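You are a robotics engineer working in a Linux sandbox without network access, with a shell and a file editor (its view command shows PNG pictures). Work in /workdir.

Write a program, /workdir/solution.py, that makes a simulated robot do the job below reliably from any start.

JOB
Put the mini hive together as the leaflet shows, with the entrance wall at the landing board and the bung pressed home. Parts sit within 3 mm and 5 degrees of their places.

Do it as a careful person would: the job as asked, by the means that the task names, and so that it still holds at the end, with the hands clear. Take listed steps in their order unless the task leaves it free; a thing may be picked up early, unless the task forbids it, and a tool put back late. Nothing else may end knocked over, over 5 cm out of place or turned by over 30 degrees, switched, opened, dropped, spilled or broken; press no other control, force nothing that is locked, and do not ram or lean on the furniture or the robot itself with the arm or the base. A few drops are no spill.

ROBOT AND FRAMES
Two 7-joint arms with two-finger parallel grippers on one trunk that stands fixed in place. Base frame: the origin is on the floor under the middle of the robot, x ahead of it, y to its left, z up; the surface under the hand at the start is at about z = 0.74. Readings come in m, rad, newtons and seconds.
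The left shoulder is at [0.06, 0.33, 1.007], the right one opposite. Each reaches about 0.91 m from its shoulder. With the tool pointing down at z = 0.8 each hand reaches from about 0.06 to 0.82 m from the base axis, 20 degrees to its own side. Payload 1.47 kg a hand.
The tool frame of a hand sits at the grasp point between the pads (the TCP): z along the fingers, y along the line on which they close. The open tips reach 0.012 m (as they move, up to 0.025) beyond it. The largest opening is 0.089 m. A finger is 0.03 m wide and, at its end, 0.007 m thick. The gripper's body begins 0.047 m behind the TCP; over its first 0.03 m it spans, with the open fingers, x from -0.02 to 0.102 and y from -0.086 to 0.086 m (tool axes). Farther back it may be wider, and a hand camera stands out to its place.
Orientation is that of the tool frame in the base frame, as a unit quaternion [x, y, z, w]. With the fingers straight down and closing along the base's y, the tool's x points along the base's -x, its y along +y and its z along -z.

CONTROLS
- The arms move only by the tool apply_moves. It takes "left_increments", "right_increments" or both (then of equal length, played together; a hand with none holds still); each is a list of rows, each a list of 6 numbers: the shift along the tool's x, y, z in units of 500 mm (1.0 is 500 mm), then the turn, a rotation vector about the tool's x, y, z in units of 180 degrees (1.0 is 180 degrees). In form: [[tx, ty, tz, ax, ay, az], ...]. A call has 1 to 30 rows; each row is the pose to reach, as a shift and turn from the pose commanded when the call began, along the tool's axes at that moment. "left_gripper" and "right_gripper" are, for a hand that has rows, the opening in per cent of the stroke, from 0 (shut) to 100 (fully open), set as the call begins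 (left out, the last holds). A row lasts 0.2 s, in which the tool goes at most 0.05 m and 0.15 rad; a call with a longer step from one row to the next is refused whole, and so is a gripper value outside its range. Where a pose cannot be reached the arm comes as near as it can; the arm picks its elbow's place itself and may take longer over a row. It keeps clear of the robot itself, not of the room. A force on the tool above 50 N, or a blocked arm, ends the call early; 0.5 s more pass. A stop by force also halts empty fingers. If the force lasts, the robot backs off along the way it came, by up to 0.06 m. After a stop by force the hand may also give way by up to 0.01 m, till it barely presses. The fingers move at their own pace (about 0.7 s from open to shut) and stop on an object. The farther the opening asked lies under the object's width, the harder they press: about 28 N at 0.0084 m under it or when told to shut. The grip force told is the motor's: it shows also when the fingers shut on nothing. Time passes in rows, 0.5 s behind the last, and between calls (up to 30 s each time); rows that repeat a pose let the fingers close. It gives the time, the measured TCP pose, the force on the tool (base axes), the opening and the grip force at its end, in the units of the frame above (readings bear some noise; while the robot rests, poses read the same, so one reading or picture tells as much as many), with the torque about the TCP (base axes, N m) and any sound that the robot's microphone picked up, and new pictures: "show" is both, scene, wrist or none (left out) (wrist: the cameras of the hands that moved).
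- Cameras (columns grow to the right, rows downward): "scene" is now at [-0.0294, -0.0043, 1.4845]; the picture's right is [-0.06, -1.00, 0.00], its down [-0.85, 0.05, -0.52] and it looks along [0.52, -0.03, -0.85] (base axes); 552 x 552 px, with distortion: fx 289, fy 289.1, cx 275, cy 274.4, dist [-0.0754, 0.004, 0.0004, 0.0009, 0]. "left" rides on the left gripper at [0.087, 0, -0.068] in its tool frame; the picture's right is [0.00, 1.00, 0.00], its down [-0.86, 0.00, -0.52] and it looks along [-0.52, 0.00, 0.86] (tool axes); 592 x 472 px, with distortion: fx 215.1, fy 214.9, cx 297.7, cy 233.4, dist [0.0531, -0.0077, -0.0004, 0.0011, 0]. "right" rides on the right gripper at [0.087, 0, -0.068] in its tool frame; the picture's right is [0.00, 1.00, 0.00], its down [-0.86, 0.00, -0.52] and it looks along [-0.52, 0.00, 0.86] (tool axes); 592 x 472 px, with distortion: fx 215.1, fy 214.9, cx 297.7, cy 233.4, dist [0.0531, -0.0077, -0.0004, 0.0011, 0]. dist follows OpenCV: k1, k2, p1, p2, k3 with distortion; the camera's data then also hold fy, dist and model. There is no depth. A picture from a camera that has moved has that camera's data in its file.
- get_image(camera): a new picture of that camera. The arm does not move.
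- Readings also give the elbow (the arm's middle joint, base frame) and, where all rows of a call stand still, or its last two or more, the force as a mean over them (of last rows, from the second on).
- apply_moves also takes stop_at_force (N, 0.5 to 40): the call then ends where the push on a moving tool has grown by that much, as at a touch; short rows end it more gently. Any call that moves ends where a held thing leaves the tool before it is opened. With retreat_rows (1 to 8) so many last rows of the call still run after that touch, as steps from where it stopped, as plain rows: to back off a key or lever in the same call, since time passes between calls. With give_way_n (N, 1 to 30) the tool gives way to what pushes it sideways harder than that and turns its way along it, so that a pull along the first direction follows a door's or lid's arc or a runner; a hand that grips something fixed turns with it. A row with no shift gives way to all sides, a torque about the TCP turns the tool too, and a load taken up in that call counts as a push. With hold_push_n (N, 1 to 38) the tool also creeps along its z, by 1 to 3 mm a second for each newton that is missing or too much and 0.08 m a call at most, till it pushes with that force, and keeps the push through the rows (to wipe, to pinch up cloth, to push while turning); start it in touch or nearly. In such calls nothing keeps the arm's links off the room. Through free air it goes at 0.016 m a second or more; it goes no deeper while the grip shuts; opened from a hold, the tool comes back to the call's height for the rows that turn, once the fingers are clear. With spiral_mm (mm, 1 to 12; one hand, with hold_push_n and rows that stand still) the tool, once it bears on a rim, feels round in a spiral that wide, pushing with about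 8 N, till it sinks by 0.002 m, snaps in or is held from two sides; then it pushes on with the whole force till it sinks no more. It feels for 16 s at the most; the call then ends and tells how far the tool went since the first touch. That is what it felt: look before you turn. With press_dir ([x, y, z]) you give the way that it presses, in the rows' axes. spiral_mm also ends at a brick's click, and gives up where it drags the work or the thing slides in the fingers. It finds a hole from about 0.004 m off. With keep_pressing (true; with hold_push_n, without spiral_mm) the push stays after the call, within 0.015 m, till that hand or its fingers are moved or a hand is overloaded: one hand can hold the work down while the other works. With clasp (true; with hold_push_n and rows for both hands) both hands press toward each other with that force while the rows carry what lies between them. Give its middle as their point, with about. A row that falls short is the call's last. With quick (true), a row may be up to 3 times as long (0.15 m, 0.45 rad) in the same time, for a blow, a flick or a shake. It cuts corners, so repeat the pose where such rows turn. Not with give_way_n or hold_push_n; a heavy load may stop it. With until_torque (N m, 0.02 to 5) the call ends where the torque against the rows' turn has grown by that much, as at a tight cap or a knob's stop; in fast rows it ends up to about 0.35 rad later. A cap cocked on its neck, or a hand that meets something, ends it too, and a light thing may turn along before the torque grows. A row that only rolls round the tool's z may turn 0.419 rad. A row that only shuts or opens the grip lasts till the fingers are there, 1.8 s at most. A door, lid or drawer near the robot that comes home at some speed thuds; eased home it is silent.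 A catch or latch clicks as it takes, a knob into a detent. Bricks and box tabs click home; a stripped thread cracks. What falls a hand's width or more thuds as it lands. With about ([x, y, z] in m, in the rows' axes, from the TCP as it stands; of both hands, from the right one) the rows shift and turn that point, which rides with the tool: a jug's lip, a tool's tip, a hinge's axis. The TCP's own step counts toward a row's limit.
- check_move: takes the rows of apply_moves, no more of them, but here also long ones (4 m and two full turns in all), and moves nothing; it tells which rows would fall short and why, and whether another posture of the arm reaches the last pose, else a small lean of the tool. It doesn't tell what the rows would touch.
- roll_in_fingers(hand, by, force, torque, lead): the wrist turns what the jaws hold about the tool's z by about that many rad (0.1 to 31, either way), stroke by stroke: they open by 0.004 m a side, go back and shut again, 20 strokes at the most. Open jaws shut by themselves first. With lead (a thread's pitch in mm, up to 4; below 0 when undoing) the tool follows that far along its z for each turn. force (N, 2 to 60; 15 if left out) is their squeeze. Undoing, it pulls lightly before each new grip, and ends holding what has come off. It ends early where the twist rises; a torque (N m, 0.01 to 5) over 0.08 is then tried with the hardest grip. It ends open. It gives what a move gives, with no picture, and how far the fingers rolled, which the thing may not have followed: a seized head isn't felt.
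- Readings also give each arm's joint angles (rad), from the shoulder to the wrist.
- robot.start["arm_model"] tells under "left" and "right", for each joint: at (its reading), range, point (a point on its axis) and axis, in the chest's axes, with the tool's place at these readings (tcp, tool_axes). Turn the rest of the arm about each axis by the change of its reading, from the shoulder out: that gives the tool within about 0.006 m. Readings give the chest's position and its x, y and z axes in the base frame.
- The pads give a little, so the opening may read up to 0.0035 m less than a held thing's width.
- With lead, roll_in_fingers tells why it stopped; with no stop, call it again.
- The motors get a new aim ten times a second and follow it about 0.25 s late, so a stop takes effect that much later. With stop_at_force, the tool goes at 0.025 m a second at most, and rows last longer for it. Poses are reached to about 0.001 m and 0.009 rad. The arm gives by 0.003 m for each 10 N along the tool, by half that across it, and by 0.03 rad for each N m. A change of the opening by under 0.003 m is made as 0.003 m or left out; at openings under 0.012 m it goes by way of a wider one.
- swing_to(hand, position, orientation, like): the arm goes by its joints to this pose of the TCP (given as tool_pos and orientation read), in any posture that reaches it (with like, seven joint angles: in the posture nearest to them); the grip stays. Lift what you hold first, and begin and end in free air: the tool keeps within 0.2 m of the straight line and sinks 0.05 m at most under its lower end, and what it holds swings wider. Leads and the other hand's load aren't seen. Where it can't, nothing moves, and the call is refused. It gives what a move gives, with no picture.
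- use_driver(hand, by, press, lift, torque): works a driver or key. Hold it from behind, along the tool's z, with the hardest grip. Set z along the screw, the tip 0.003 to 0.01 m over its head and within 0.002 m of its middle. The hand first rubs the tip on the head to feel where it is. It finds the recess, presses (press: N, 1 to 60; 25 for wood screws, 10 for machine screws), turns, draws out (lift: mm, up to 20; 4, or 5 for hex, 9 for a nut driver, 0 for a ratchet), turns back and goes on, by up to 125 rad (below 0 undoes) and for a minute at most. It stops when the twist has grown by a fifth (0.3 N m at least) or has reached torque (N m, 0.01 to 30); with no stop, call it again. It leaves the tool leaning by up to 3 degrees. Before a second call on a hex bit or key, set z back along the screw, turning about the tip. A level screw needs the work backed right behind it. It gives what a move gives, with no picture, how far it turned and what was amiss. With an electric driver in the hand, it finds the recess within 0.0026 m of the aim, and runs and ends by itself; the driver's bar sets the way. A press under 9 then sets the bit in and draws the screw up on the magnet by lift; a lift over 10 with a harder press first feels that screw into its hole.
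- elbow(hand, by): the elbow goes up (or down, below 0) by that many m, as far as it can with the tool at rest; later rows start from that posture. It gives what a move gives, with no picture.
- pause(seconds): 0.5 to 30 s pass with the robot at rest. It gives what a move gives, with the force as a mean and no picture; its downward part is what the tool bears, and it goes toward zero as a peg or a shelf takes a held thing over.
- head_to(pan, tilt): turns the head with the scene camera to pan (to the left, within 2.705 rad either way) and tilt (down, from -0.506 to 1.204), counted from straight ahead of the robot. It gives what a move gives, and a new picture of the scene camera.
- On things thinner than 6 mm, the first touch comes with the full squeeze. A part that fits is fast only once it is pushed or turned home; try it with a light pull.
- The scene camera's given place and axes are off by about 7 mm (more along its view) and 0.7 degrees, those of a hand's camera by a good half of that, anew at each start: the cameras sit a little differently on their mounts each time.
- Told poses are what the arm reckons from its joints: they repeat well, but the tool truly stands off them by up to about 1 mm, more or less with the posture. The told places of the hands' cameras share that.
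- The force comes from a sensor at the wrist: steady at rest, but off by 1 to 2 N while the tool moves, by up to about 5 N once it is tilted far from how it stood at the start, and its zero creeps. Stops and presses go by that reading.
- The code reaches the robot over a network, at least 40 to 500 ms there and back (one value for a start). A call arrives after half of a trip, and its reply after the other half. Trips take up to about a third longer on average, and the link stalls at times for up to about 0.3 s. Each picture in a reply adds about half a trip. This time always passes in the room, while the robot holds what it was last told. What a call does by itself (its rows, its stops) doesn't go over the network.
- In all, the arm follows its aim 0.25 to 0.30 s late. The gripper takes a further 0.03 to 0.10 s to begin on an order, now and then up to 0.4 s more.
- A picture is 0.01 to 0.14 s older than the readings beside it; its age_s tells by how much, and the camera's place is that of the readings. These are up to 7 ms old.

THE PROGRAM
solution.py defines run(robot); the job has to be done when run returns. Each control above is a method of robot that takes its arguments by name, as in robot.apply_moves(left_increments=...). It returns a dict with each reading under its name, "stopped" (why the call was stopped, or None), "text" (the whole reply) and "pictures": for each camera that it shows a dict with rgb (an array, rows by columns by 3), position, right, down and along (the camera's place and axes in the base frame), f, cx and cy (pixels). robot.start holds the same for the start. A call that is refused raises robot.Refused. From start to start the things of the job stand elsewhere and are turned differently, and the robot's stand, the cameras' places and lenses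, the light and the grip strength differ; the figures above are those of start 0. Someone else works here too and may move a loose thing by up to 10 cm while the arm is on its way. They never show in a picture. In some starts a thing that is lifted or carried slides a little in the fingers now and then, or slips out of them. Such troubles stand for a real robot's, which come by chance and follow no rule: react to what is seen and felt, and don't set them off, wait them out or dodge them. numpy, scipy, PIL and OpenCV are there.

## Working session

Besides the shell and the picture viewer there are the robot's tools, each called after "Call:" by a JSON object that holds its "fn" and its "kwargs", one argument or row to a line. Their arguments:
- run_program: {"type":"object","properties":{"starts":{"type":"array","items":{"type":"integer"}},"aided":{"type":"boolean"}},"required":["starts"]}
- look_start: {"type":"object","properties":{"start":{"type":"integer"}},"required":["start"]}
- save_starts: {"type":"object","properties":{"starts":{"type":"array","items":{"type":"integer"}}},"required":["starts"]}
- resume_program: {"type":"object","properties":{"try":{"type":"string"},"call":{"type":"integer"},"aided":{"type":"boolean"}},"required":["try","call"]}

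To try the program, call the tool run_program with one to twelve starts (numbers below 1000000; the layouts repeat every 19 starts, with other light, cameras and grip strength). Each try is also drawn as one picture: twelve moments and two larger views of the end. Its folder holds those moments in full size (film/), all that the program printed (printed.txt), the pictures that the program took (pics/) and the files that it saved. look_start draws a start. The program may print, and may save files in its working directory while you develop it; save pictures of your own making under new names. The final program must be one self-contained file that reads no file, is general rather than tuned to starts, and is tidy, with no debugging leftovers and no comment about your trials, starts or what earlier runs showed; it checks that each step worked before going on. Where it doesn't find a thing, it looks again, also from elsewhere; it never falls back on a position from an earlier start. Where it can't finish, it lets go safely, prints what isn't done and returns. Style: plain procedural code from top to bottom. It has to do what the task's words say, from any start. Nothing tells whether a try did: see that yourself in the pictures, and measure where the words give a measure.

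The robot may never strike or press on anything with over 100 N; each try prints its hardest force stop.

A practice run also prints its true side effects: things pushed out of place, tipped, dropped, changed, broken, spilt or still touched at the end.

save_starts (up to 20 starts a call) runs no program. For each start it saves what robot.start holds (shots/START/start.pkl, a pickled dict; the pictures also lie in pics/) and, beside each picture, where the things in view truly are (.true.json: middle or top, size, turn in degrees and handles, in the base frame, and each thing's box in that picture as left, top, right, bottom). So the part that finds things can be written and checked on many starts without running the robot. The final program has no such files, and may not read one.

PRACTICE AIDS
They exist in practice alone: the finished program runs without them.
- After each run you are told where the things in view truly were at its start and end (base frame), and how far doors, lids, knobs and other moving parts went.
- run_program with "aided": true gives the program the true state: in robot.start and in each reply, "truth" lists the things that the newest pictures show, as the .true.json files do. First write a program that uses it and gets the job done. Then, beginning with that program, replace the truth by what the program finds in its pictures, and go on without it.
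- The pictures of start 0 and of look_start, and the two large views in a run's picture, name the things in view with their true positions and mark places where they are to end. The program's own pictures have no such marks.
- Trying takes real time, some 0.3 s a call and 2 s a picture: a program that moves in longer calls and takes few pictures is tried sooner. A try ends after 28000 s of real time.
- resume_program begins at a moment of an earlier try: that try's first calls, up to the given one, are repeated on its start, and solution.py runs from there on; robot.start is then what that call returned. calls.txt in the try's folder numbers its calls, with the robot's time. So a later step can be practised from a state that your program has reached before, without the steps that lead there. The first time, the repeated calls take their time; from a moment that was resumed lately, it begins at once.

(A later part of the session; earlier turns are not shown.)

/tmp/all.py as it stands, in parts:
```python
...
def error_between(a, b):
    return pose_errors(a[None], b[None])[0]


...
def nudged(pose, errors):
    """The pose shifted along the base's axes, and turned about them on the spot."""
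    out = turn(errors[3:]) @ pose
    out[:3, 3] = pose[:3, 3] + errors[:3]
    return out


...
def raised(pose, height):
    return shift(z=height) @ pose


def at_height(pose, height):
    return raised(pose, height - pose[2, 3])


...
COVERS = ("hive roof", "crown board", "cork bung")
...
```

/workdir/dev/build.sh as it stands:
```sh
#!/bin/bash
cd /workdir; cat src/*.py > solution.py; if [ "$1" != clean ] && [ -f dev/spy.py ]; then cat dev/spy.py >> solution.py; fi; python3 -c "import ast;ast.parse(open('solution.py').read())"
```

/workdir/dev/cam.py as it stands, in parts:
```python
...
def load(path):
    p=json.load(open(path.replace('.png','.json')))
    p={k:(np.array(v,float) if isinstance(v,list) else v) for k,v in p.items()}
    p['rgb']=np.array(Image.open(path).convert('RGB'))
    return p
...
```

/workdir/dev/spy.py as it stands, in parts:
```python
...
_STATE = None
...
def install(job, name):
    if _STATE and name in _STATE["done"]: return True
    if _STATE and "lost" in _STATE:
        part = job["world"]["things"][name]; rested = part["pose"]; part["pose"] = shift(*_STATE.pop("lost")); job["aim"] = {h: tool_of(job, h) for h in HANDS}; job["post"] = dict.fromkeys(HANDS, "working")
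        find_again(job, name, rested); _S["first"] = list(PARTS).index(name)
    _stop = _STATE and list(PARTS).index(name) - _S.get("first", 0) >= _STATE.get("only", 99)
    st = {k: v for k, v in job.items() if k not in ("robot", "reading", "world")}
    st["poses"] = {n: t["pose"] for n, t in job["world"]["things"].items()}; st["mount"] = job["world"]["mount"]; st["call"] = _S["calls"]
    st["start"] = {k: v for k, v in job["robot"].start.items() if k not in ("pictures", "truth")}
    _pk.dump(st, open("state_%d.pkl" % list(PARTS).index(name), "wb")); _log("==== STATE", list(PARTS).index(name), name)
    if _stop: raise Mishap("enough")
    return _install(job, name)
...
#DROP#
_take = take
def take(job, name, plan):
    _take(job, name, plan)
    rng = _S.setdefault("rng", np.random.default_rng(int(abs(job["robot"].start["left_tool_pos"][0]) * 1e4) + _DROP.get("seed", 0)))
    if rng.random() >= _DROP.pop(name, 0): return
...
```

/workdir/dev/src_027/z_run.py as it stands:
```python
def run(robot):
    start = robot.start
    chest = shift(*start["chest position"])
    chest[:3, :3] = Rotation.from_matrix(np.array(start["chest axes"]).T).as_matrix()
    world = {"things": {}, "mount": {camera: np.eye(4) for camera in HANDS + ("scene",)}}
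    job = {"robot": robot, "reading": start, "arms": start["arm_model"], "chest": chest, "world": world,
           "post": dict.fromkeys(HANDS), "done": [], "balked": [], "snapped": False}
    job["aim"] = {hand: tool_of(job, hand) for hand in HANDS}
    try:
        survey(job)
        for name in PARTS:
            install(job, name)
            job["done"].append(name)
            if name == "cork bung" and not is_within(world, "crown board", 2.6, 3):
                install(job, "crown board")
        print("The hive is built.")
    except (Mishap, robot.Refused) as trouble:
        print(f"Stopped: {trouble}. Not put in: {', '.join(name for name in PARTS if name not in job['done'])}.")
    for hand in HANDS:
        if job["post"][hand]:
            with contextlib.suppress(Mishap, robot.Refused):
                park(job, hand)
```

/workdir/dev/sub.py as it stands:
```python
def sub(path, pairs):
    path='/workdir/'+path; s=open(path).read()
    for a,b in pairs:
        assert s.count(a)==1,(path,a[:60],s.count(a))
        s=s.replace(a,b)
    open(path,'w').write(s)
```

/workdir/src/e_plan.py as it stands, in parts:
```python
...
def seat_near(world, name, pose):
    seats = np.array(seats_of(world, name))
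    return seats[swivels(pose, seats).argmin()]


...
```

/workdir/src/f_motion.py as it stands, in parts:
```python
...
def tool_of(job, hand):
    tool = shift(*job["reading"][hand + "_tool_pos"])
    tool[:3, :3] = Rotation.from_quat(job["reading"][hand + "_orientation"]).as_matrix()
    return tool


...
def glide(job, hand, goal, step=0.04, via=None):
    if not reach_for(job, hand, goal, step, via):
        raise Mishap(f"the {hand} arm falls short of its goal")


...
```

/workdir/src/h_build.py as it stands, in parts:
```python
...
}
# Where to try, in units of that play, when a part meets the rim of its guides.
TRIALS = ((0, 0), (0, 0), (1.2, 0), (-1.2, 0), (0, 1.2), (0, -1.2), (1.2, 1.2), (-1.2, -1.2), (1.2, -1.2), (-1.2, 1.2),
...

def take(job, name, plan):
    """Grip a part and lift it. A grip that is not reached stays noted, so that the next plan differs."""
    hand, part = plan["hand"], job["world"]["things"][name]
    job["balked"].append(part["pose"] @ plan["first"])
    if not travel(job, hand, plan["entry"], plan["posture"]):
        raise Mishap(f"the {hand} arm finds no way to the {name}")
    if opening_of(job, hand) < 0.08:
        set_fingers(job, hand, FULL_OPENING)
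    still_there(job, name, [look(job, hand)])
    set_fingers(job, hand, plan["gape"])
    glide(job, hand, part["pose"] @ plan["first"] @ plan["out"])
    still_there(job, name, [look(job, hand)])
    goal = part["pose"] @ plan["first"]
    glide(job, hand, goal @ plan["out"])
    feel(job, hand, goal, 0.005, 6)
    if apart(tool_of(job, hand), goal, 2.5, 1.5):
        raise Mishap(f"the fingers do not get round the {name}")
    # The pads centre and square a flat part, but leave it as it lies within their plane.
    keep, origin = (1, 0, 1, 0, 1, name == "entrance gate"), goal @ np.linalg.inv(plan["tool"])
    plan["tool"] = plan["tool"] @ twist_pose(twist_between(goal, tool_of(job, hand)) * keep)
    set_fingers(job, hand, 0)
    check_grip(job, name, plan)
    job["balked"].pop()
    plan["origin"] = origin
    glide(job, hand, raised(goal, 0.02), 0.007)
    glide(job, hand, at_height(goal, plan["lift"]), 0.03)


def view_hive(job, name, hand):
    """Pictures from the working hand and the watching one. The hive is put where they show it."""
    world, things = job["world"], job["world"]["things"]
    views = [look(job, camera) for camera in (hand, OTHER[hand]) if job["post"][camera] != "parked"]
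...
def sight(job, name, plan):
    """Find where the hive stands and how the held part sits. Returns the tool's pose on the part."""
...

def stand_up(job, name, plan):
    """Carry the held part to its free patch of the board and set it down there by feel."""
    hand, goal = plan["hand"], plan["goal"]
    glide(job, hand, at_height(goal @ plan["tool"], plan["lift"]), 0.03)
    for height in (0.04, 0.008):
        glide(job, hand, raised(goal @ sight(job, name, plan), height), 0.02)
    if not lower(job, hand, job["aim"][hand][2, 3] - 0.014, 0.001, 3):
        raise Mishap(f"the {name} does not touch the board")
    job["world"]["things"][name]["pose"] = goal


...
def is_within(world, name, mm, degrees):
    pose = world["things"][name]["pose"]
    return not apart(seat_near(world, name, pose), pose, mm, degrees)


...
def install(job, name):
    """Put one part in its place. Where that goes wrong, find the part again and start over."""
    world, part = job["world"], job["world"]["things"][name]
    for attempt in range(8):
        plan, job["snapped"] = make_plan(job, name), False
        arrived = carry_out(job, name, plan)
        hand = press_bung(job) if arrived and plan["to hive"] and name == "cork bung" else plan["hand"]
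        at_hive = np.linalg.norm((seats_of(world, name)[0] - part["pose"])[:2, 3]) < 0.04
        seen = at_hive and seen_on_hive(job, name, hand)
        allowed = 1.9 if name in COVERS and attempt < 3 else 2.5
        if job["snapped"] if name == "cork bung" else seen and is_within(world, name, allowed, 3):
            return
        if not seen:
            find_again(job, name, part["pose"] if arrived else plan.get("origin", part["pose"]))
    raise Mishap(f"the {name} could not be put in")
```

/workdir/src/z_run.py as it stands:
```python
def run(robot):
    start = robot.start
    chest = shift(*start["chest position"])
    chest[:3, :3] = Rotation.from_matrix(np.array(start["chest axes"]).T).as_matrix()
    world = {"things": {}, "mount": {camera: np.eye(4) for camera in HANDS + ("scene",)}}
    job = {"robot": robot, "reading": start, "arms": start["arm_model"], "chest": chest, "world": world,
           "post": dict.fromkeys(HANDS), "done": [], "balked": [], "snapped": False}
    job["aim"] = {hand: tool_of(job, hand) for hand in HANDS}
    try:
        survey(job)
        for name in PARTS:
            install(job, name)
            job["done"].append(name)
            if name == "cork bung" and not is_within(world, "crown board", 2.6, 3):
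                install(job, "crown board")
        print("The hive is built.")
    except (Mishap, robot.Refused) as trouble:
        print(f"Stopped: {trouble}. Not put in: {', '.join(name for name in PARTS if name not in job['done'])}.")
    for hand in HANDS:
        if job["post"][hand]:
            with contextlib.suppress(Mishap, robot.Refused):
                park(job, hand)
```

```bash
cd /workdir; python3 - <<'E'
import sys; sys.path.insert(0,'dev')
from sub import sub
sub('src/h_build.py',[
("""# Where to try, in units""","""# How near to its place a cover has to be seen (mm) to be left there at once.
SLACK = {"crown board": 1.6, "hive roof": 1.9}
# Where to try, in units"""),
('''def take(job, name, plan):
    """Grip a part and lift it. A grip that is not reached stays noted, so that the next plan differs."""''',
'''def grasp(job, name, plan):
    """Grip a part. A grip that is not reached stays noted, so that the next plan differs."""'''),
('''    plan["origin"] = origin
    glide(job, hand, raised(goal, 0.02), 0.007)
    glide(job, hand, at_height(goal, plan["lift"]), 0.03)
''','''    plan["origin"] = origin


def lift(job, plan):
    hand, start = plan["hand"], job["aim"][plan["hand"]]
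    glide(job, hand, raised(start, 0.02), 0.007)
    glide(job, hand, at_height(start, plan["lift"]), 0.03)
'''),
('''def stand_up(job, name, plan):''','''def slide_home(job, name, plan):
    """Shift a gripped part that lies on the hive to its place there, without lifting it."""
    hand, grip = plan["hand"], sight(job, name, plan)
    errors = error_between(tool_of(job, hand), seat_near(job["world"], name, plan["goal"]) @ grip)
    glide(job, hand, nudged(tool_of(job, hand), errors * (1, 1, 0, 0, 0, 1)))


def stand_up(job, name, plan):'''),
('''        take(job, name, plan)
        (set_in if plan["to hive"] else stand_up)(job, name, plan)
''','''        grasp(job, name, plan)
        if name == "crown board" and is_within(job["world"], name, 8, 3):
            slide_home(job, name, plan)
        else:
            lift(job, plan)
            (set_in if plan["to hive"] else stand_up)(job, name, plan)
'''),
('''allowed = 1.9 if name in COVERS and attempt < 3 else 2.5''','''allowed = SLACK[name] if name in SLACK and attempt < 3 else 2.5'''),
])
sub('src/z_run.py',[('''is_within(world, "crown board", 2.6, 3)''','''is_within(world, "crown board", SLACK["crown board"], 3)''')])
sub('dev/spy.py',[('''_take = take
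def take(job, name, plan):
    _take(job, name, plan)
''','''_take, _grasp = lift, grasp
def grasp(job, name, plan): _S["name"] = name; _grasp(job, name, plan)
def lift(job, plan):
    _take(job, plan); name = _S["name"]
''')])
E
cat dev/resume.py; grep "STATE 11" runs/034_start11[1247]/log.txt runs/034_start108/log.txt
```

```text
import sys,base64,pickle,subprocess
subprocess.run(['/workdir/dev/build.sh'])
raw=open(f'/workdir/runs/{sys.argv[1]}/state_{sys.argv[2]}.pkl','rb').read()
s=open('/workdir/solution.py').read().replace('#STATE#','import base64 as _b\n_STATE = _pk.loads(_b.b64decode(%r))'%base64.b64encode(raw))
open('/workdir/solution.py','w').write(s); print('call',pickle.loads(raw)['call'])
runs/034_start111/log.txt: 376   565 ==== STATE 11 cork bung
runs/034_start112/log.txt: 347   531 ==== STATE 11 cork bung
runs/034_start114/log.txt: 351   599 ==== STATE 11 cork bung
runs/034_start117/log.txt: 473   924 ==== STATE 11 cork bung
runs/034_start108/log.txt: 379   555 ==== STATE 11 cork bung
```

```bash
cd /workdir; python3 dev/resume.py 034_start111 11
```

```text
call 376
```

Call:
{"fn": "resume_program", "kwargs": {
  "try": "034_start111",
  "call": 376,
  "aided": true
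}}

```text
start 111: the program ran to its end; ended at 677 s after 75 calls; force stops 0; side effects: none; picture: runs/035_start111/film.png
truly, at the start (base frame, m): entrance wall middle [0.574, 0.085, 0.802], turned -90.0 degrees; short wall middle [0.61, 0.263, 0.802], turned -90.0 degrees; plain long wall middle [0.646, 0.085, 0.802], turned 90.0 degrees; short wall middle [0.61, 0.211, 0.802], turned -90.0 degrees; wax frame middle [0.425, 0.255, 0.797], turned -90.0 degrees; wax frame middle [0.425, 0.199, 0.797], turned -90.0 degrees; wax frame middle [0.425, 0.143, 0.797], turned -90.0 degrees; wax frame middle [0.425, 0.087, 0.797], turned -90.0 degrees; frame feeder middle [0.425, 0.031, 0.797], turned -90.0 degrees; entrance gate middle [0.395, -0.11, 0.77], turned -90.0 degrees; crown board middle [0.423, -0.44, 0.761], turned -90.0 degrees; hive roof middle [0.61, -0.44, 0.791], turned -90.0 degrees; cork bung middle [0.33, -0.223, 0.754], turned 38.0 degrees; mini hive work board middle [0.52, -0.15, 0.753], turned -90.0 degrees; hive floor middle [0.571, -0.15, 0.813], turned -90.0 degrees
truly, at the end (base frame, m): entrance wall middle [0.532, -0.15, 0.824], turned -90.0 degrees; short wall middle [0.59, -0.057, 0.824], turned -90.0 degrees; short wall middle [0.591, -0.242, 0.824], turned -90.0 degrees; entrance gate middle [0.511, -0.15, 0.792], turned -90.0 degrees; hive roof middle [0.59, -0.149, 0.906], turned -90.0 degrees
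The hive is built.
```

```bash
cd /workdir; python3 dev/resume.py 034_start117 11
```

```text
call 473
```

Call:
{"fn": "resume_program", "kwargs": {
  "try": "034_start117",
  "call": 473,
  "aided": true
}}

```text
start 117: the program ran to its end; ended at 1066 s after 76 calls; force stops 0; side effects: none; picture: runs/036_start117/film.png
truly, at the start (base frame, m): entrance wall middle [0.474, 0.035, 0.802], turned -90.0 degrees; short wall middle [0.51, 0.213, 0.802], turned -90.0 degrees; plain long wall middle [0.546, 0.035, 0.802], turned 90.0 degrees; short wall middle [0.51, 0.161, 0.802], turned -90.0 degrees; wax frame middle [0.325, 0.205, 0.797], turned -90.0 degrees; wax frame middle [0.325, 0.149, 0.797], turned -90.0 degrees; wax frame middle [0.325, 0.093, 0.797], turned -90.0 degrees; wax frame middle [0.325, 0.037, 0.797], turned -90.0 degrees; frame feeder middle [0.325, -0.019, 0.797], turned -90.0 degrees; entrance gate middle [0.295, -0.16, 0.77], turned -90.0 degrees; crown board middle [0.323, -0.49, 0.761], turned -90.0 degrees; hive roof middle [0.51, -0.49, 0.791], turned -90.0 degrees; cork bung middle [0.331, -0.301, 0.759], turned -108.0 degrees; hive floor middle [0.471, -0.2, 0.813], turned -90.0 degrees; mini hive work board middle [0.42, -0.2, 0.753], turned -90.0 degrees
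truly, at the end (base frame, m): entrance wall middle [0.432, -0.2, 0.824], turned -90.0 degrees; short wall middle [0.489, -0.108, 0.824], turned -90.0 degrees; short wall middle [0.49, -0.291, 0.824], turned -90.0 degrees; entrance gate middle [0.411, -0.2, 0.792], turned -90.0 degrees; hive roof middle [0.49, -0.2, 0.906], turned -90.0 degrees
The hive is built.
```

```bash
cd /workdir; cp dev/solution_028_clean.py solution.py; for r in 035_start111 036_start117; do awk '/crown after/{f=1} /STATE 12/{exit} f' runs/$r/log.txt | grep -v "  own \|hive floor" | cut -c1-140; done; python3 dev/acc.py 035 036 | head -2
```

```text
 419   633    crown after press [0.9 1.2 0.1 | 0.26 0.29 0.09]
 419   633 HOME cork bung [0.5 0.3 -0.2 | 0.00 -0.07 -0.00]
 513  1001    crown after press [-2.5 -0.9 0.3 | -0.07 -0.19 -0.09]
 513  1001 HOME cork bung [-0.5 -0.2 -0.2 | -0.02 -0.00 -0.00]
035_start111 13 board[0.9 2.  0.5] bung[0.9 2.  0.5] roof[-0.1  1.   0. ] worst 2.2
036_start117 13 board[1.9 1.  0.5] bung[1.9 1.  0.5] roof[-0.1  0.   0. ] worst 2.2
```

```bash
cd /workdir; python3 - <<'E'
import sys; sys.path.insert(0,'dev')
from sub import sub
sub('dev/spy.py',[('''if _STATE and name in _STATE["done"]: return True''','''if _STATE and name in _STATE["done"] and name not in job["done"]: return True''')])
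E
python3 dev/resume.py 034_start117 11
```

```text
call 473
```

Call:
{"fn": "resume_program", "kwargs": {
  "try": "034_start117",
  "call": 473,
  "aided": true
}}

```text
start 117: the program ran to its end; ended at 1117 s after 97 calls; force stops 0; side effects: none; picture: runs/037_start117/film.png
truly, at the start (base frame, m): entrance wall middle [0.474, 0.035, 0.802], turned -90.0 degrees; short wall middle [0.51, 0.213, 0.802], turned -90.0 degrees; plain long wall middle [0.546, 0.035, 0.802], turned 90.0 degrees; short wall middle [0.51, 0.161, 0.802], turned -90.0 degrees; wax frame middle [0.325, 0.205, 0.797], turned -90.0 degrees; wax frame middle [0.325, 0.149, 0.797], turned -90.0 degrees; wax frame middle [0.325, 0.093, 0.797], turned -90.0 degrees; wax frame middle [0.325, 0.037, 0.797], turned -90.0 degrees; frame feeder middle [0.325, -0.019, 0.797], turned -90.0 degrees; entrance gate middle [0.295, -0.16, 0.77], turned -90.0 degrees; crown board middle [0.323, -0.49, 0.761], turned -90.0 degrees; hive roof middle [0.51, -0.49, 0.791], turned -90.0 degrees; cork bung middle [0.331, -0.301, 0.759], turned -108.0 degrees; hive floor middle [0.471, -0.2, 0.813], turned -90.0 degrees; mini hive work board middle [0.42, -0.2, 0.753], turned -90.0 degrees
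truly, at the end (base frame, m): entrance wall middle [0.432, -0.2, 0.824], turned -90.0 degrees; short wall middle [0.489, -0.108, 0.824], turned -90.0 degrees; short wall middle [0.49, -0.291, 0.824], turned -90.0 degrees; entrance gate middle [0.411, -0.2, 0.792], turned -90.0 degrees; hive roof middle [0.49, -0.199, 0.906], turned -90.0 degrees
Starting over: the right hand was stopped in row 4 (right hand): the held thing left the tool; the commanded pose is now the measured one.
The hive is built.
```

```bash
cd /workdir; cp dev/solution_028_clean.py solution.py; for r in 037_start117; do awk '/crown after/{f=1} /STATE 12/{exit} f' runs/$r/log.txt | grep -v "  own \|hive floor" | cut -c1-140; done; python3 dev/acc.py 037 | head -1
```

```text
 509   996    crown after press [-0.8 -1.1 0.2 | -0.12 -0.20 -0.06]
 509   996 HOME cork bung [-0.4 -0.2 -0.3 | -0.01 0.02 -0.00]
037_start117 11 board[-0.1  2.   0.5] bung[-0.1  2.   0.5] roof[-0.1  1.   0. ] worst 2.1
```

```bash
cd /workdir; python3 dev/resume.py 034_start117 11; sed -i 's/^SLACK = {"crown board": 1.6/SLACK = {"crown board": 0.1/' solution.py; grep -n "^SLACK" solution.py
```

```text
call 473
1416:SLACK = {"crown board": 0.1, "hive roof": 1.9}
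```

Call:
{"fn": "resume_program", "kwargs": {
  "try": "034_start117",
  "call": 473,
  "aided": true
}}

```text
start 117: the program ran to its end; ended at 1208 s after 152 calls; force stops 0; side effects: none; picture: runs/038_start117/film.png
truly, at the start (base frame, m): entrance wall middle [0.474, 0.035, 0.802], turned -90.0 degrees; short wall middle [0.51, 0.213, 0.802], turned -90.0 degrees; plain long wall middle [0.546, 0.035, 0.802], turned 90.0 degrees; short wall middle [0.51, 0.161, 0.802], turned -90.0 degrees; wax frame middle [0.325, 0.205, 0.797], turned -90.0 degrees; wax frame middle [0.325, 0.149, 0.797], turned -90.0 degrees; wax frame middle [0.325, 0.093, 0.797], turned -90.0 degrees; wax frame middle [0.325, 0.037, 0.797], turned -90.0 degrees; frame feeder middle [0.325, -0.019, 0.797], turned -90.0 degrees; entrance gate middle [0.295, -0.16, 0.77], turned -90.0 degrees; crown board middle [0.323, -0.49, 0.761], turned -90.0 degrees; hive roof middle [0.51, -0.49, 0.791], turned -90.0 degrees; cork bung middle [0.331, -0.301, 0.759], turned -108.0 degrees; hive floor middle [0.471, -0.2, 0.813], turned -90.0 degrees; mini hive work board middle [0.42, -0.2, 0.753], turned -90.0 degrees
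truly, at the end (base frame, m): entrance wall middle [0.432, -0.2, 0.824], turned -90.0 degrees; short wall middle [0.49, -0.108, 0.824], turned -90.0 degrees; short wall middle [0.49, -0.291, 0.824], turned -90.0 degrees; entrance gate middle [0.411, -0.2, 0.792], turned -90.0 degrees; hive roof middle [0.49, -0.2, 0.906], turned -90.0 degrees
The hive is built.
```

```bash
cd /workdir; cp dev/solution_028_clean.py solution.py; for r in 038_start117; do awk '/crown after/{f=1} /STATE 12/{exit} f' runs/$r/log.txt | grep -v "  own \|hive floor\|search\|WATCH" | cut -c1-120; done; cat > dev/ctrue.py <<'E'
import sys,glob,pickle,numpy as np
for d in sorted(sum((glob.glob(f'/workdir/runs/{a}*') for a in sys.argv[1:]),[])):
    out=[]
    for r in pickle.load(open(d+'/rec.pkl','rb')):
        T={t['name']:t for t in r['truth'] or []}
        if 'crown board' in T and 'hive floor' in T and T['crown board']['centre'][2]>0.88:
            e=tuple(float(v) for v in ((np.array(T['crown board']['centre'])-T['hive floor']['centre'])*1e3-(19.1,0,74.5)).round(1))
            if not out or out[-1]!=e: out.append(e)
    print(d[-12:],out)
E
python3 dev/ctrue.py 038
```

```text
 510   996    crown after press [-1.5 -0.7 0.2 | -0.09 -0.19 -0.08]
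 510   996 HOME cork bung [-0.4 -0.0 -0.3 | 0.03 -0.01 0.00]
 510   996 ==== STATE 10 crown board
 513  1004    fingers 0.0 -> 0.0 F [-1.5, 0.9, -1.9]
 513  1004 PLAN crown board left cost 1.5 lean 12 x [1.  0.  0.2] tcp [  5. -49.  38.]
 516  1013    fit#16 crown board q0.96 n252 [0.3 -0.1 -0.3 | 0.04 0.05 0.13]
 517  1015    fingers 28.0 -> 27.6 F [0.6, -0.1, -0.7]
 519  1017    fit#17 crown board q0.94 n334 [0.2 0.5 1.9 | -0.01 0.08 0.03]
 521  1022    lower free left -0.4 step 5 F [0.9, -0.4, -0.6] M [0.07, 0.11, 0.03]
 522  1023    fingers 0.0 -> 14.0 F [1.0, -0.5, -0.8]
 524  1023    fit#21 crown board q0.85 n516 [-0.0 0.0 -2.0 | -0.07 -0.01 0.10]
 524  1023    off seat [-0.8 -0.2 0.2 | -0.16 -0.07 -0.03] 
 526  1028    fingers 18.5 -> 18.4 F [0.8, -0.4, -0.9]
 532  1038    fit#24 crown board q0.84 n421 [-0.7 -0.8 0.3 | -0.26 -0.08 -0.00]
 532  1038 HOME crown board [-0.7 -0.8 0.3 | -0.26 -0.08 -0.00]
 532  1038 PLAN crown board left cost 1.2 lean 12 x [1.  0.  0.2] tcp [  5. -49.  38.]
 534  1045    fit#25 crown board q0.94 n250 [0.9 0.8 -1.1 | 0.11 0.05 -0.02]
 535  1047    fingers 28.0 -> 28.0 F [0.7, 0.1, -0.9]
 537  1049    fit#26 crown board q0.95 n331 [0.6 -0.2 1.0 | 0.07 0.05 0.02]
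 539  1054    lower free left -0.1 step 5 F [0.9, 0.1, -0.4] M [0.0, 0.11, 0.01]
 540  1056    fingers 0.0 -> 14.0 F [0.6, 0.4, -0.1]
 542  1056    fit#30 crown board q0.82 n523 [-0.1 0.2 -0.6 | 0.06 -0.18 -0.01]
 542  1056    off seat [0.6 -0.8 -0.1 | -0.10 -0.05 0.14] 
 544  1060    fingers 18.5 -> 18.4 F [0.9, 0.0, -0.6]
 550  1070    fit#33 crown board q0.84 n422 [-0.8 -0.9 0.2 | -0.26 -0.07 0.19]
 550  1070 HOME crown board [-0.8 -0.9 0.2 | -0.26 -0.07 0.19]
 550  1070 PLAN crown board left cost 1.2 lean 12 x [1.  0.  0.2] tcp [  5. -49.  38.]
 552  1077    fit#34 crown board q0.94 n251 [0.8 0.7 -1.1 | 0.12 0.05 -0.01]
 553  1080    fingers 28.0 -> 28.0 F [0.7, -0.2, -0.6]
 555  1081    fit#35 crown board q0.94 n332 [0.1 -0.3 0.4 | 0.08 0.05 0.03]
 557  1086    lower free left -0.3 step 5 F [1.0, -0.1, -0.7] M [0.03, 0.12, 0.0]
 558  1088    fingers 0.0 -> 14.0 F [0.9, 0.1, -0.7]
 560  1088    fit#39 crown board q0.81 n506 [0.3 0.1 -0.4 | 0.12 -0.01 -0.04]
 560  1088    off seat [0.4 0.1 -0.5 | -0.11 -0.09 0.35] 
 562  1092    fingers 18.5 -> 18.4 F [0.9, -0.2, -0.6]
 568  1102    fit#42 crown board q0.84 n418 [-1.0 -0.0 -0.0 | -0.25 -0.11 0.42]
 568  1102 HOME crown board [-1.0 -0.0 -0.0 | -0.25 -0.11 0.42]
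 568  1102 PLAN crown board left cost 1.2 lean 12 x [1.  0.  0.2] tcp [  5. -49.  38.]
 570  1108    fit#43 crown board q0.95 n251 [0.9 0.3 -1.3 | 0.10 0.05 -0.01]
 571  1111    fingers 28.0 -> 28.0 F [0.7, -0.1, -0.6]
 573  1113    fit#44 crown board q0.95 n333 [0.1 -0.4 0.5 | 0.10 0.05 0.06]
 575  1118    lower free left -0.3 step 5 F [1.0, -0.1, -0.4] M [0.05, 0.12, 0.01]
 576  1119    fingers 0.0 -> 14.0 F [0.7, -0.2, -0.4]
 578  1119    fit#48 crown board q0.82 n519 [0.2 0.2 0.2 | 0.13 -0.08 0.08]
 578  1119    off seat [0.2 0.4 -0.7 | -0.08 -0.08 0.48] 
 580  1124    fingers 18.5 -> 18.4 F [0.7, -0.1, -0.5]
 586  1134    fit#51 crown board q0.86 n417 [-0.7 1.0 0.0 | -0.22 -0.11 -0.01]
 586  1134 HOME crown board [-0.7 1.0 0.0 | -0.22 -0.11 -0.01]
038_start117 [(0.9, 1.0, 0.5), (0.9, 0.0, 0.5), (-0.1, 1.0, 0.5), (-0.1, 0.0, 0.5), (0.9, -1.0, 0.5), (-0.1, -1.0, 0.5)]
```

```bash
cd /workdir; rm -rf dev/src_039; cp -r src dev/src_039; dev/build.sh
```

```text
(no output)
```

Call:
{"fn": "run_program", "kwargs": {
  "starts": [119,120,121,122,123,124,125,126,127,128,129,130],
  "aided": true
}}

```text
start 119: the program ran to its end; ended at 816 s after 515 calls; force stops 0; side effects: none; picture: runs/039_start119/film.png
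truly, at the start (base frame, m): entrance wall middle [0.624, 0.135, 0.802], turned -90.0 degrees; short wall middle [0.66, 0.313, 0.802], turned -90.0 degrees; plain long wall middle [0.696, 0.135, 0.802], turned 90.0 degrees; short wall middle [0.66, 0.261, 0.802], turned -90.0 degrees; wax frame middle [0.475, 0.305, 0.797], turned -90.0 degrees; wax frame middle [0.475, 0.249, 0.797], turned -90.0 degrees; wax frame middle [0.475, 0.193, 0.797], turned -90.0 degrees; wax frame middle [0.475, 0.137, 0.797], turned -90.0 degrees; frame feeder middle [0.475, 0.081, 0.797], turned -90.0 degrees; entrance gate middle [0.445, -0.06, 0.77], turned -90.0 degrees; crown board middle [0.473, -0.39, 0.761], turned -90.0 degrees; hive roof middle [0.66, -0.39, 0.791], turned -90.0 degrees; cork bung middle [0.399, -0.201, 0.759], turned -39.0 degrees; mini hive work board middle [0.57, -0.1, 0.753], turned -90.0 degrees; hive floor middle [0.621, -0.1, 0.813], turned -90.0 degrees
truly, at the end (base frame, m): entrance wall middle [0.582, -0.099, 0.824], turned -90.0 degrees; short wall middle [0.64, -0.008, 0.824], turned -90.0 degrees; entrance gate middle [0.561, -0.1, 0.792], turned -90.0 degrees; hive roof middle [0.64, -0.099, 0.906], turned -90.0 degrees
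The hive is built.

start 120: the program ran to its end; ended at 670 s after 463 calls; force stops 0; side effects: none; picture: runs/039_start120/film.png
truly, at the start (base frame, m): entrance wall middle [0.474, 0.035, 0.802], turned -90.0 degrees; short wall middle [0.51, 0.213, 0.802], turned -90.0 degrees; plain long wall middle [0.546, 0.035, 0.802], turned 90.0 degrees; short wall middle [0.51, 0.161, 0.802], turned -90.0 degrees; wax frame middle [0.325, 0.205, 0.797], turned -90.0 degrees; wax frame middle [0.325, 0.149, 0.797], turned -90.0 degrees; wax frame middle [0.325, 0.093, 0.797], turned -90.0 degrees; wax frame middle [0.325, 0.037, 0.797], turned -90.0 degrees; frame feeder middle [0.325, -0.019, 0.797], turned -90.0 degrees; entrance gate middle [0.295, -0.16, 0.77], turned -90.0 degrees; crown board middle [0.334, -0.525, 0.761], turned 90.0 degrees; hive roof middle [0.51, -0.49, 0.791], turned -90.0 degrees; cork bung middle [0.288, -0.343, 0.759], turned 55.0 degrees; hive floor middle [0.471, -0.2, 0.813], turned -90.0 degrees; mini hive work board middle [0.42, -0.2, 0.753], turned -90.0 degrees; little blue t-shirt middle [0.736, 0.183, 0.775], its own corners (two of the hem, then the upper outer ends) [[0.661, 0.185, 0.742], [0.727, 0.19, 0.741], [0.789, 0.092, 0.741], [0.678, 0.265, 0.741]], the middle of its top edge [0.826, 0.16, 0.742], 21% lying open
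truly, at the end (base frame, m): entrance wall middle [0.433, -0.199, 0.824], turned -90.0 degrees; short wall middle [0.491, -0.108, 0.824], turned -90.0 degrees; short wall middle [0.492, -0.291, 0.824], turned -90.0 degrees; entrance gate middle [0.412, -0.2, 0.792], turned -90.0 degrees; hive roof middle [0.49, -0.199, 0.906], turned -90.0 degrees
The hive is built.

start 121: the program ran to its end; ended at 841 s after 285 calls; force stops 0; side effects: none; picture: runs/039_start121/film.png
truly, at the start (base frame, m): entrance wall middle [0.574, 0.035, 0.802], turned -90.0 degrees; short wall middle [0.61, 0.213, 0.802], turned -90.0 degrees; plain long wall middle [0.646, 0.035, 0.802], turned 90.0 degrees; short wall middle [0.61, 0.161, 0.802], turned -90.0 degrees; wax frame middle [0.425, 0.205, 0.797], turned -90.0 degrees; wax frame middle [0.425, 0.149, 0.797], turned -90.0 degrees; wax frame middle [0.425, 0.093, 0.797], turned -90.0 degrees; wax frame middle [0.425, 0.037, 0.797], turned -90.0 degrees; frame feeder middle [0.425, -0.019, 0.797], turned -90.0 degrees; entrance gate middle [0.395, -0.16, 0.77], turned -90.0 degrees; crown board middle [0.423, -0.49, 0.761], turned -90.0 degrees; hive roof middle [0.61, -0.49, 0.791], turned -90.0 degrees; cork bung middle [0.322, -0.264, 0.749], turned -20.0 degrees; hive floor middle [0.571, -0.2, 0.813], turned -90.0 degrees; mini hive work board middle [0.52, -0.2, 0.753], turned -90.0 degrees
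truly, at the end (base frame, m): entrance wall middle [0.533, -0.2, 0.824], turned -90.0 degrees; short wall middle [0.61, 0.213, 0.802], turned -90.0 degrees; plain long wall middle [0.617, 0.056, 0.772], turned 91.0 degrees; short wall middle [0.61, 0.167, 0.803], turned -90.0 degrees; wax frame middle [0.425, 0.205, 0.797], turned -90.0 degrees; wax frame middle [0.425, 0.149, 0.797], turned -90.0 degrees; wax frame middle [0.425, 0.093, 0.797], turned -90.0 degrees; wax frame middle [0.397, 0.039, 0.797], turned -91.0 degrees; frame feeder middle [0.425, -0.019, 0.797], turned -90.0 degrees; entrance gate middle [0.395, -0.16, 0.77], turned -90.0 degrees; crown board middle [0.423, -0.49, 0.761], turned -90.0 degrees; hive roof middle [0.61, -0.49, 0.791], turned -90.0 degrees; cork bung middle [0.322, -0.264, 0.749], turned -20.0 degrees
Starting over: the left hand was stopped in row 5 (left hand): the held thing left the tool; the commanded pose is now the measured one.
Starting over: the plain long wall sits askew in the fingers.
Starting over: the plain long wall is not between the fingers.
Starting over: the plain long wall is not between the fingers.
Starting over: the left arm falls short of its goal.
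Starting over: the plain long wall is not between the fingers.
Starting over: the plain long wall is not between the fingers.
Starting over: the plain long wall is not between the fingers.
Stopped: the plain long wall could not be put in. Not put in: plain long wall, first short wall, second short wall, entrance gate, first wax frame, second wax frame, third wax frame, fourth wax frame, frame feeder, crown board, cork bung, hive roof.

start 122: the program ran to its end; ended at 845 s after 450 calls; force stops 0; side effects: none; picture: runs/039_start122/film.png
truly, at the start (base frame, m): entrance wall middle [0.524, 0.085, 0.802], turned -90.0 degrees; short wall middle [0.56, 0.263, 0.802], turned -90.0 degrees; plain long wall middle [0.596, 0.085, 0.802], turned 90.0 degrees; short wall middle [0.56, 0.211, 0.802], turned -90.0 degrees; wax frame middle [0.375, 0.255, 0.797], turned -90.0 degrees; wax frame middle [0.375, 0.199, 0.797], turned -90.0 degrees; wax frame middle [0.375, 0.143, 0.797], turned -90.0 degrees; wax frame middle [0.375, 0.087, 0.797], turned -90.0 degrees; frame feeder middle [0.375, 0.031, 0.797], turned -90.0 degrees; entrance gate middle [0.345, -0.11, 0.77], turned -90.0 degrees; crown board middle [0.373, -0.44, 0.761], turned -90.0 degrees; hive roof middle [0.56, -0.44, 0.791], turned -90.0 degrees; cork bung middle [0.39, -0.283, 0.759], turned -47.0 degrees; hive floor middle [0.521, -0.15, 0.813], turned -90.0 degrees; mini hive work board middle [0.47, -0.15, 0.753], turned -90.0 degrees
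truly, at the end (base frame, m): entrance wall middle [0.482, -0.149, 0.824], turned -90.0 degrees; short wall middle [0.541, -0.058, 0.824], turned -90.0 degrees; short wall middle [0.539, -0.242, 0.824], turned -90.0 degrees; entrance gate middle [0.461, -0.15, 0.792], turned -90.0 degrees; hive roof middle [0.539, -0.15, 0.906], turned -90.0 degrees
Starting over: the right hand was stopped in row 3 (right hand): the held thing left the tool; the commanded pose is now the measured one.
The hive is built.

start 123: the program ran to its end; ended at 719 s after 470 calls; force stops 0; side effects: none; picture: runs/039_start123/film.png
truly, at the start (base frame, m): entrance wall middle [0.524, 0.035, 0.802], turned -90.0 degrees; short wall middle [0.56, 0.213, 0.802], turned -90.0 degrees; plain long wall middle [0.596, 0.035, 0.802], turned 90.0 degrees; short wall middle [0.56, 0.161, 0.802], turned -90.0 degrees; wax frame middle [0.375, 0.205, 0.797], turned -90.0 degrees; wax frame middle [0.375, 0.149, 0.797], turned -90.0 degrees; wax frame middle [0.375, 0.093, 0.797], turned -90.0 degrees; wax frame middle [0.375, 0.037, 0.797], turned -90.0 degrees; frame feeder middle [0.375, -0.019, 0.797], turned -90.0 degrees; entrance gate middle [0.345, -0.16, 0.77], turned -90.0 degrees; crown board middle [0.373, -0.49, 0.761], turned -90.0 degrees; hive roof middle [0.56, -0.49, 0.791], turned -90.0 degrees; cork bung middle [0.276, -0.277, 0.751], turned -173.0 degrees; hive floor middle [0.521, -0.2, 0.813], turned -90.0 degrees; mini hive work board middle [0.47, -0.2, 0.753], turned -90.0 degrees
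truly, at the end (base frame, m): entrance wall middle [0.483, -0.199, 0.824], turned -90.0 degrees; short wall middle [0.54, -0.107, 0.824], turned -90.0 degrees; short wall middle [0.541, -0.291, 0.824], turned -90.0 degrees; entrance gate middle [0.461, -0.2, 0.792], turned -90.0 degrees; hive roof middle [0.541, -0.199, 0.906], turned -90.0 degrees
Starting over: the right hand was stopped in row 4 (right hand): the held thing left the tool; the commanded pose is now the measured one.
The hive is built.

start 124: the program ran to its end; ended at 682 s after 451 calls; force stops 0; side effects: none; picture: runs/039_start124/film.png
truly, at the start (base frame, m): entrance wall middle [0.624, 0.035, 0.802], turned -90.0 degrees; short wall middle [0.66, 0.213, 0.802], turned -90.0 degrees; plain long wall middle [0.696, 0.035, 0.802], turned 90.0 degrees; short wall middle [0.66, 0.161, 0.802], turned -90.0 degrees; wax frame middle [0.475, 0.205, 0.797], turned -90.0 degrees; wax frame middle [0.475, 0.149, 0.797], turned -90.0 degrees; wax frame middle [0.475, 0.093, 0.797], turned -90.0 degrees; wax frame middle [0.475, 0.037, 0.797], turned -90.0 degrees; frame feeder middle [0.475, -0.019, 0.797], turned -90.0 degrees; entrance gate middle [0.445, -0.16, 0.77], turned -90.0 degrees; crown board middle [0.473, -0.49, 0.761], turned -90.0 degrees; hive roof middle [0.66, -0.49, 0.791], turned -90.0 degrees; cork bung middle [0.377, -0.304, 0.754], turned -169.0 degrees; mini hive work board middle [0.57, -0.2, 0.753], turned -90.0 degrees; hive floor middle [0.621, -0.2, 0.813], turned -90.0 degrees
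truly, at the end (base frame, m): entrance wall middle [0.582, -0.198, 0.824], turned -90.0 degrees; short wall middle [0.64, -0.107, 0.824], turned -90.0 degrees; short wall middle [0.64, -0.291, 0.824], turned -90.0 degrees; entrance gate middle [0.561, -0.2, 0.792], turned -90.0 degrees; hive roof middle [0.639, -0.199, 0.906], turned -90.0 degrees
The hive is built.

start 125: the program ran to its end; ended at 916 s after 534 calls; force stops 0; side effects: none; picture: runs/039_start125/film.png
truly, at the start (base frame, m): entrance wall middle [0.574, 0.135, 0.802], turned -90.0 degrees; short wall middle [0.61, 0.313, 0.802], turned -90.0 degrees; plain long wall middle [0.646, 0.135, 0.802], turned 90.0 degrees; short wall middle [0.61, 0.261, 0.802], turned -90.0 degrees; wax frame middle [0.425, 0.305, 0.797], turned -90.0 degrees; wax frame middle [0.425, 0.249, 0.797], turned -90.0 degrees; wax frame middle [0.425, 0.193, 0.797], turned -90.0 degrees; wax frame middle [0.425, 0.137, 0.797], turned -90.0 degrees; frame feeder middle [0.425, 0.081, 0.797], turned -90.0 degrees; entrance gate middle [0.395, -0.06, 0.77], turned -90.0 degrees; crown board middle [0.423, -0.39, 0.761], turned -90.0 degrees; hive roof middle [0.61, -0.39, 0.791], turned -90.0 degrees; cork bung middle [0.349, -0.241, 0.759], turned -46.0 degrees; hive floor middle [0.571, -0.1, 0.813], turned -90.0 degrees; mini hive work board middle [0.52, -0.1, 0.753], turned -90.0 degrees
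truly, at the end (base frame, m): entrance wall middle [0.533, -0.099, 0.824], turned -90.0 degrees; short wall middle [0.591, -0.006, 0.824], turned -90.0 degrees; short wall middle [0.591, -0.191, 0.824], turned -90.0 degrees; entrance gate middle [0.512, -0.099, 0.792], turned -90.0 degrees; hive roof middle [0.591, -0.099, 0.906], turned -90.0 degrees
Starting over: the left hand was stopped in row 5 (left hand): the held thing left the tool; the commanded pose is now the measured one.
The hive is built.

start 126: the program ran to its end; ended at 803 s after 473 calls; force stops 0; side effects: none; picture: runs/039_start126/film.png
truly, at the start (base frame, m): entrance wall middle [0.524, 0.035, 0.802], turned -90.0 degrees; short wall middle [0.56, 0.213, 0.802], turned -90.0 degrees; plain long wall middle [0.596, 0.035, 0.802], turned 90.0 degrees; short wall middle [0.56, 0.161, 0.802], turned -90.0 degrees; wax frame middle [0.375, 0.205, 0.797], turned -90.0 degrees; wax frame middle [0.375, 0.149, 0.797], turned -90.0 degrees; wax frame middle [0.375, 0.093, 0.797], turned -90.0 degrees; wax frame middle [0.375, 0.037, 0.797], turned -90.0 degrees; frame feeder middle [0.375, -0.019, 0.797], turned -90.0 degrees; entrance gate middle [0.345, -0.16, 0.77], turned -90.0 degrees; crown board middle [0.335, -0.462, 0.761], turned 94.0 degrees; hive roof middle [0.56, -0.49, 0.791], turned -90.0 degrees; cork bung middle [0.383, -0.315, 0.759], turned 144.0 degrees; hive floor middle [0.521, -0.2, 0.813], turned -90.0 degrees; mini hive work board middle [0.47, -0.2, 0.753], turned -90.0 degrees; little blue t-shirt middle [0.786, 0.183, 0.775], its own corners (two of the hem, then the upper outer ends) [[0.711, 0.185, 0.742], [0.777, 0.19, 0.741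], [0.839, 0.092, 0.741], [0.728, 0.266, 0.741]], the middle of its top edge [0.876, 0.16, 0.742], 21% lying open
truly, at the end (base frame, m): entrance wall middle [0.483, -0.199, 0.824], turned -90.0 degrees; short wall middle [0.54, -0.108, 0.824], turned -90.0 degrees; short wall middle [0.541, -0.292, 0.824], turned -90.0 degrees; entrance gate middle [0.461, -0.2, 0.792], turned -90.0 degrees; hive roof middle [0.54, -0.199, 0.906], turned -90.0 degrees
Starting over: the right hand was stopped in row 5 (right hand): the held thing left the tool; the commanded pose is now the measured one.
The hive is built.

start 127: the program ran to its end; ended at 719 s after 514 calls; force stops 0; side effects: none; picture: runs/039_start127/film.png
truly, at the start (base frame, m): entrance wall middle [0.474, 0.035, 0.802], turned -90.0 degrees; short wall middle [0.51, 0.213, 0.802], turned -90.0 degrees; plain long wall middle [0.546, 0.035, 0.802], turned 90.0 degrees; short wall middle [0.51, 0.161, 0.802], turned -90.0 degrees; wax frame middle [0.325, 0.205, 0.797], turned -90.0 degrees; wax frame middle [0.325, 0.149, 0.797], turned -90.0 degrees; wax frame middle [0.325, 0.093, 0.797], turned -90.0 degrees; wax frame middle [0.325, 0.037, 0.797], turned -90.0 degrees; frame feeder middle [0.325, -0.019, 0.797], turned -90.0 degrees; entrance gate middle [0.295, -0.16, 0.77], turned -90.0 degrees; crown board middle [0.323, -0.49, 0.761], turned -90.0 degrees; hive roof middle [0.51, -0.49, 0.791], turned -90.0 degrees; cork bung middle [0.25, -0.283, 0.759], turned 81.0 degrees; hive floor middle [0.471, -0.2, 0.813], turned -90.0 degrees; mini hive work board middle [0.42, -0.2, 0.753], turned -90.0 degrees; little blue t-shirt middle [0.736, 0.183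, 0.775], its own corners (two of the hem, then the upper outer ends) [[0.661, 0.185, 0.742], [0.727, 0.19, 0.741], [0.789, 0.092, 0.741], [0.678, 0.265, 0.741]], the middle of its top edge [0.826, 0.16, 0.742], 21% lying open
truly, at the end (base frame, m): entrance wall middle [0.433, -0.198, 0.824], turned -90.0 degrees; short wall middle [0.492, -0.107, 0.824], turned -90.0 degrees; short wall middle [0.491, -0.291, 0.824], turned -90.0 degrees; entrance gate middle [0.412, -0.2, 0.792], turned -90.0 degrees; hive roof middle [0.49, -0.199, 0.906], turned -90.0 degrees
The hive is built.

start 128: the program ran to its end; ended at 806 s after 521 calls; force stops 0; side effects: none; picture: runs/039_start128/film.png
truly, at the start (base frame, m): entrance wall middle [0.674, 0.135, 0.802], turned -90.0 degrees; short wall middle [0.71, 0.313, 0.802], turned -90.0 degrees; plain long wall middle [0.746, 0.135, 0.802], turned 90.0 degrees; short wall middle [0.71, 0.261, 0.802], turned -90.0 degrees; wax frame middle [0.525, 0.305, 0.797], turned -90.0 degrees; wax frame middle [0.525, 0.249, 0.797], turned -90.0 degrees; wax frame middle [0.525, 0.193, 0.797], turned -90.0 degrees; wax frame middle [0.525, 0.137, 0.797], turned -90.0 degrees; frame feeder middle [0.525, 0.081, 0.797], turned -90.0 degrees; entrance gate middle [0.495, -0.06, 0.77], turned -90.0 degrees; crown board middle [0.523, -0.39, 0.761], turned -90.0 degrees; hive roof middle [0.71, -0.39, 0.791], turned -90.0 degrees; cork bung middle [0.515, -0.251, 0.759], turned 162.0 degrees; mini hive work board middle [0.62, -0.1, 0.753], turned -90.0 degrees; hive floor middle [0.671, -0.1, 0.813], turned -90.0 degrees
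truly, at the end (base frame, m): entrance wall middle [0.632, -0.099, 0.824], turned -90.0 degrees; short wall middle [0.69, -0.007, 0.824], turned -90.0 degrees; short wall middle [0.69, -0.192, 0.824], turned -90.0 degrees; entrance gate middle [0.611, -0.1, 0.792], turned -90.0 degrees; hive roof middle [0.69, -0.1, 0.906], turned -90.0 degrees
Starting over: the frame feeder is not where it was.
The hive is built.

start 129: the program ran to its end; ended at 998 s after 609 calls; force stops 0; side effects: none; picture: runs/039_start129/film.png
truly, at the start (base frame, m): entrance wall middle [0.524, 0.085, 0.802], turned -90.0 degrees; short wall middle [0.56, 0.263, 0.802], turned -90.0 degrees; plain long wall middle [0.596, 0.085, 0.802], turned 90.0 degrees; short wall middle [0.56, 0.211, 0.802], turned -90.0 degrees; wax frame middle [0.375, 0.255, 0.797], turned -90.0 degrees; wax frame middle [0.375, 0.199, 0.797], turned -90.0 degrees; wax frame middle [0.375, 0.143, 0.797], turned -90.0 degrees; wax frame middle [0.375, 0.087, 0.797], turned -90.0 degrees; frame feeder middle [0.375, 0.031, 0.797], turned -90.0 degrees; entrance gate middle [0.345, -0.11, 0.77], turned -90.0 degrees; crown board middle [0.373, -0.44, 0.761], turned -90.0 degrees; hive roof middle [0.56, -0.44, 0.791], turned -90.0 degrees; cork bung middle [0.381, -0.207, 0.759], turned -155.0 degrees; hive floor middle [0.521, -0.15, 0.813], turned -90.0 degrees; mini hive work board middle [0.47, -0.15, 0.753], turned -90.0 degrees
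truly, at the end (base frame, m): entrance wall middle [0.483, -0.15, 0.824], turned -90.0 degrees; short wall middle [0.541, -0.058, 0.824], turned 90.0 degrees; short wall middle [0.541, -0.242, 0.824], turned -90.0 degrees; entrance gate middle [0.461, -0.151, 0.792], turned -90.0 degrees; hive roof middle [0.541, -0.15, 0.906], turned -90.0 degrees
Starting over: the left hand was stopped in row 5 (left hand): the held thing left the tool; the commanded pose is now the measured one.
Starting over: the left hand was stopped in row 6 (left hand): the held thing left the tool; the commanded pose is now the measured one.
Starting over: the left hand was stopped in row 5 (left hand): the held thing left the tool; the commanded pose is now the measured one.
The hive is built.

start 130: the program ran to its end; ended at 688 s after 462 calls; force stops 0; side effects: none; picture: runs/039_start130/film.png
truly, at the start (base frame, m): entrance wall middle [0.574, 0.085, 0.802], turned -90.0 degrees; short wall middle [0.61, 0.263, 0.802], turned -90.0 degrees; plain long wall middle [0.646, 0.085, 0.802], turned 90.0 degrees; short wall middle [0.61, 0.211, 0.802], turned -90.0 degrees; wax frame middle [0.425, 0.255, 0.797], turned -90.0 degrees; wax frame middle [0.425, 0.199, 0.797], turned -90.0 degrees; wax frame middle [0.425, 0.143, 0.797], turned -90.0 degrees; wax frame middle [0.425, 0.087, 0.797], turned -90.0 degrees; frame feeder middle [0.425, 0.031, 0.797], turned -90.0 degrees; entrance gate middle [0.395, -0.11, 0.77], turned -90.0 degrees; crown board middle [0.423, -0.44, 0.761], turned -90.0 degrees; hive roof middle [0.61, -0.44, 0.791], turned -90.0 degrees; cork bung middle [0.33, -0.223, 0.754], turned 38.0 degrees; hive floor middle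 [0.571, -0.15, 0.813], turned -90.0 degrees; mini hive work board middle [0.52, -0.15, 0.753], turned -90.0 degrees
truly, at the end (base frame, m): entrance wall middle [0.533, -0.149, 0.824], turned -90.0 degrees; short wall middle [0.591, -0.058, 0.824], turned -90.0 degrees; short wall middle [0.59, -0.242, 0.824], turned -90.0 degrees; entrance gate middle [0.511, -0.15, 0.792], turned -90.0 degrees; hive roof middle [0.589, -0.15, 0.906], turned -90.0 degrees
The hive is built.
```

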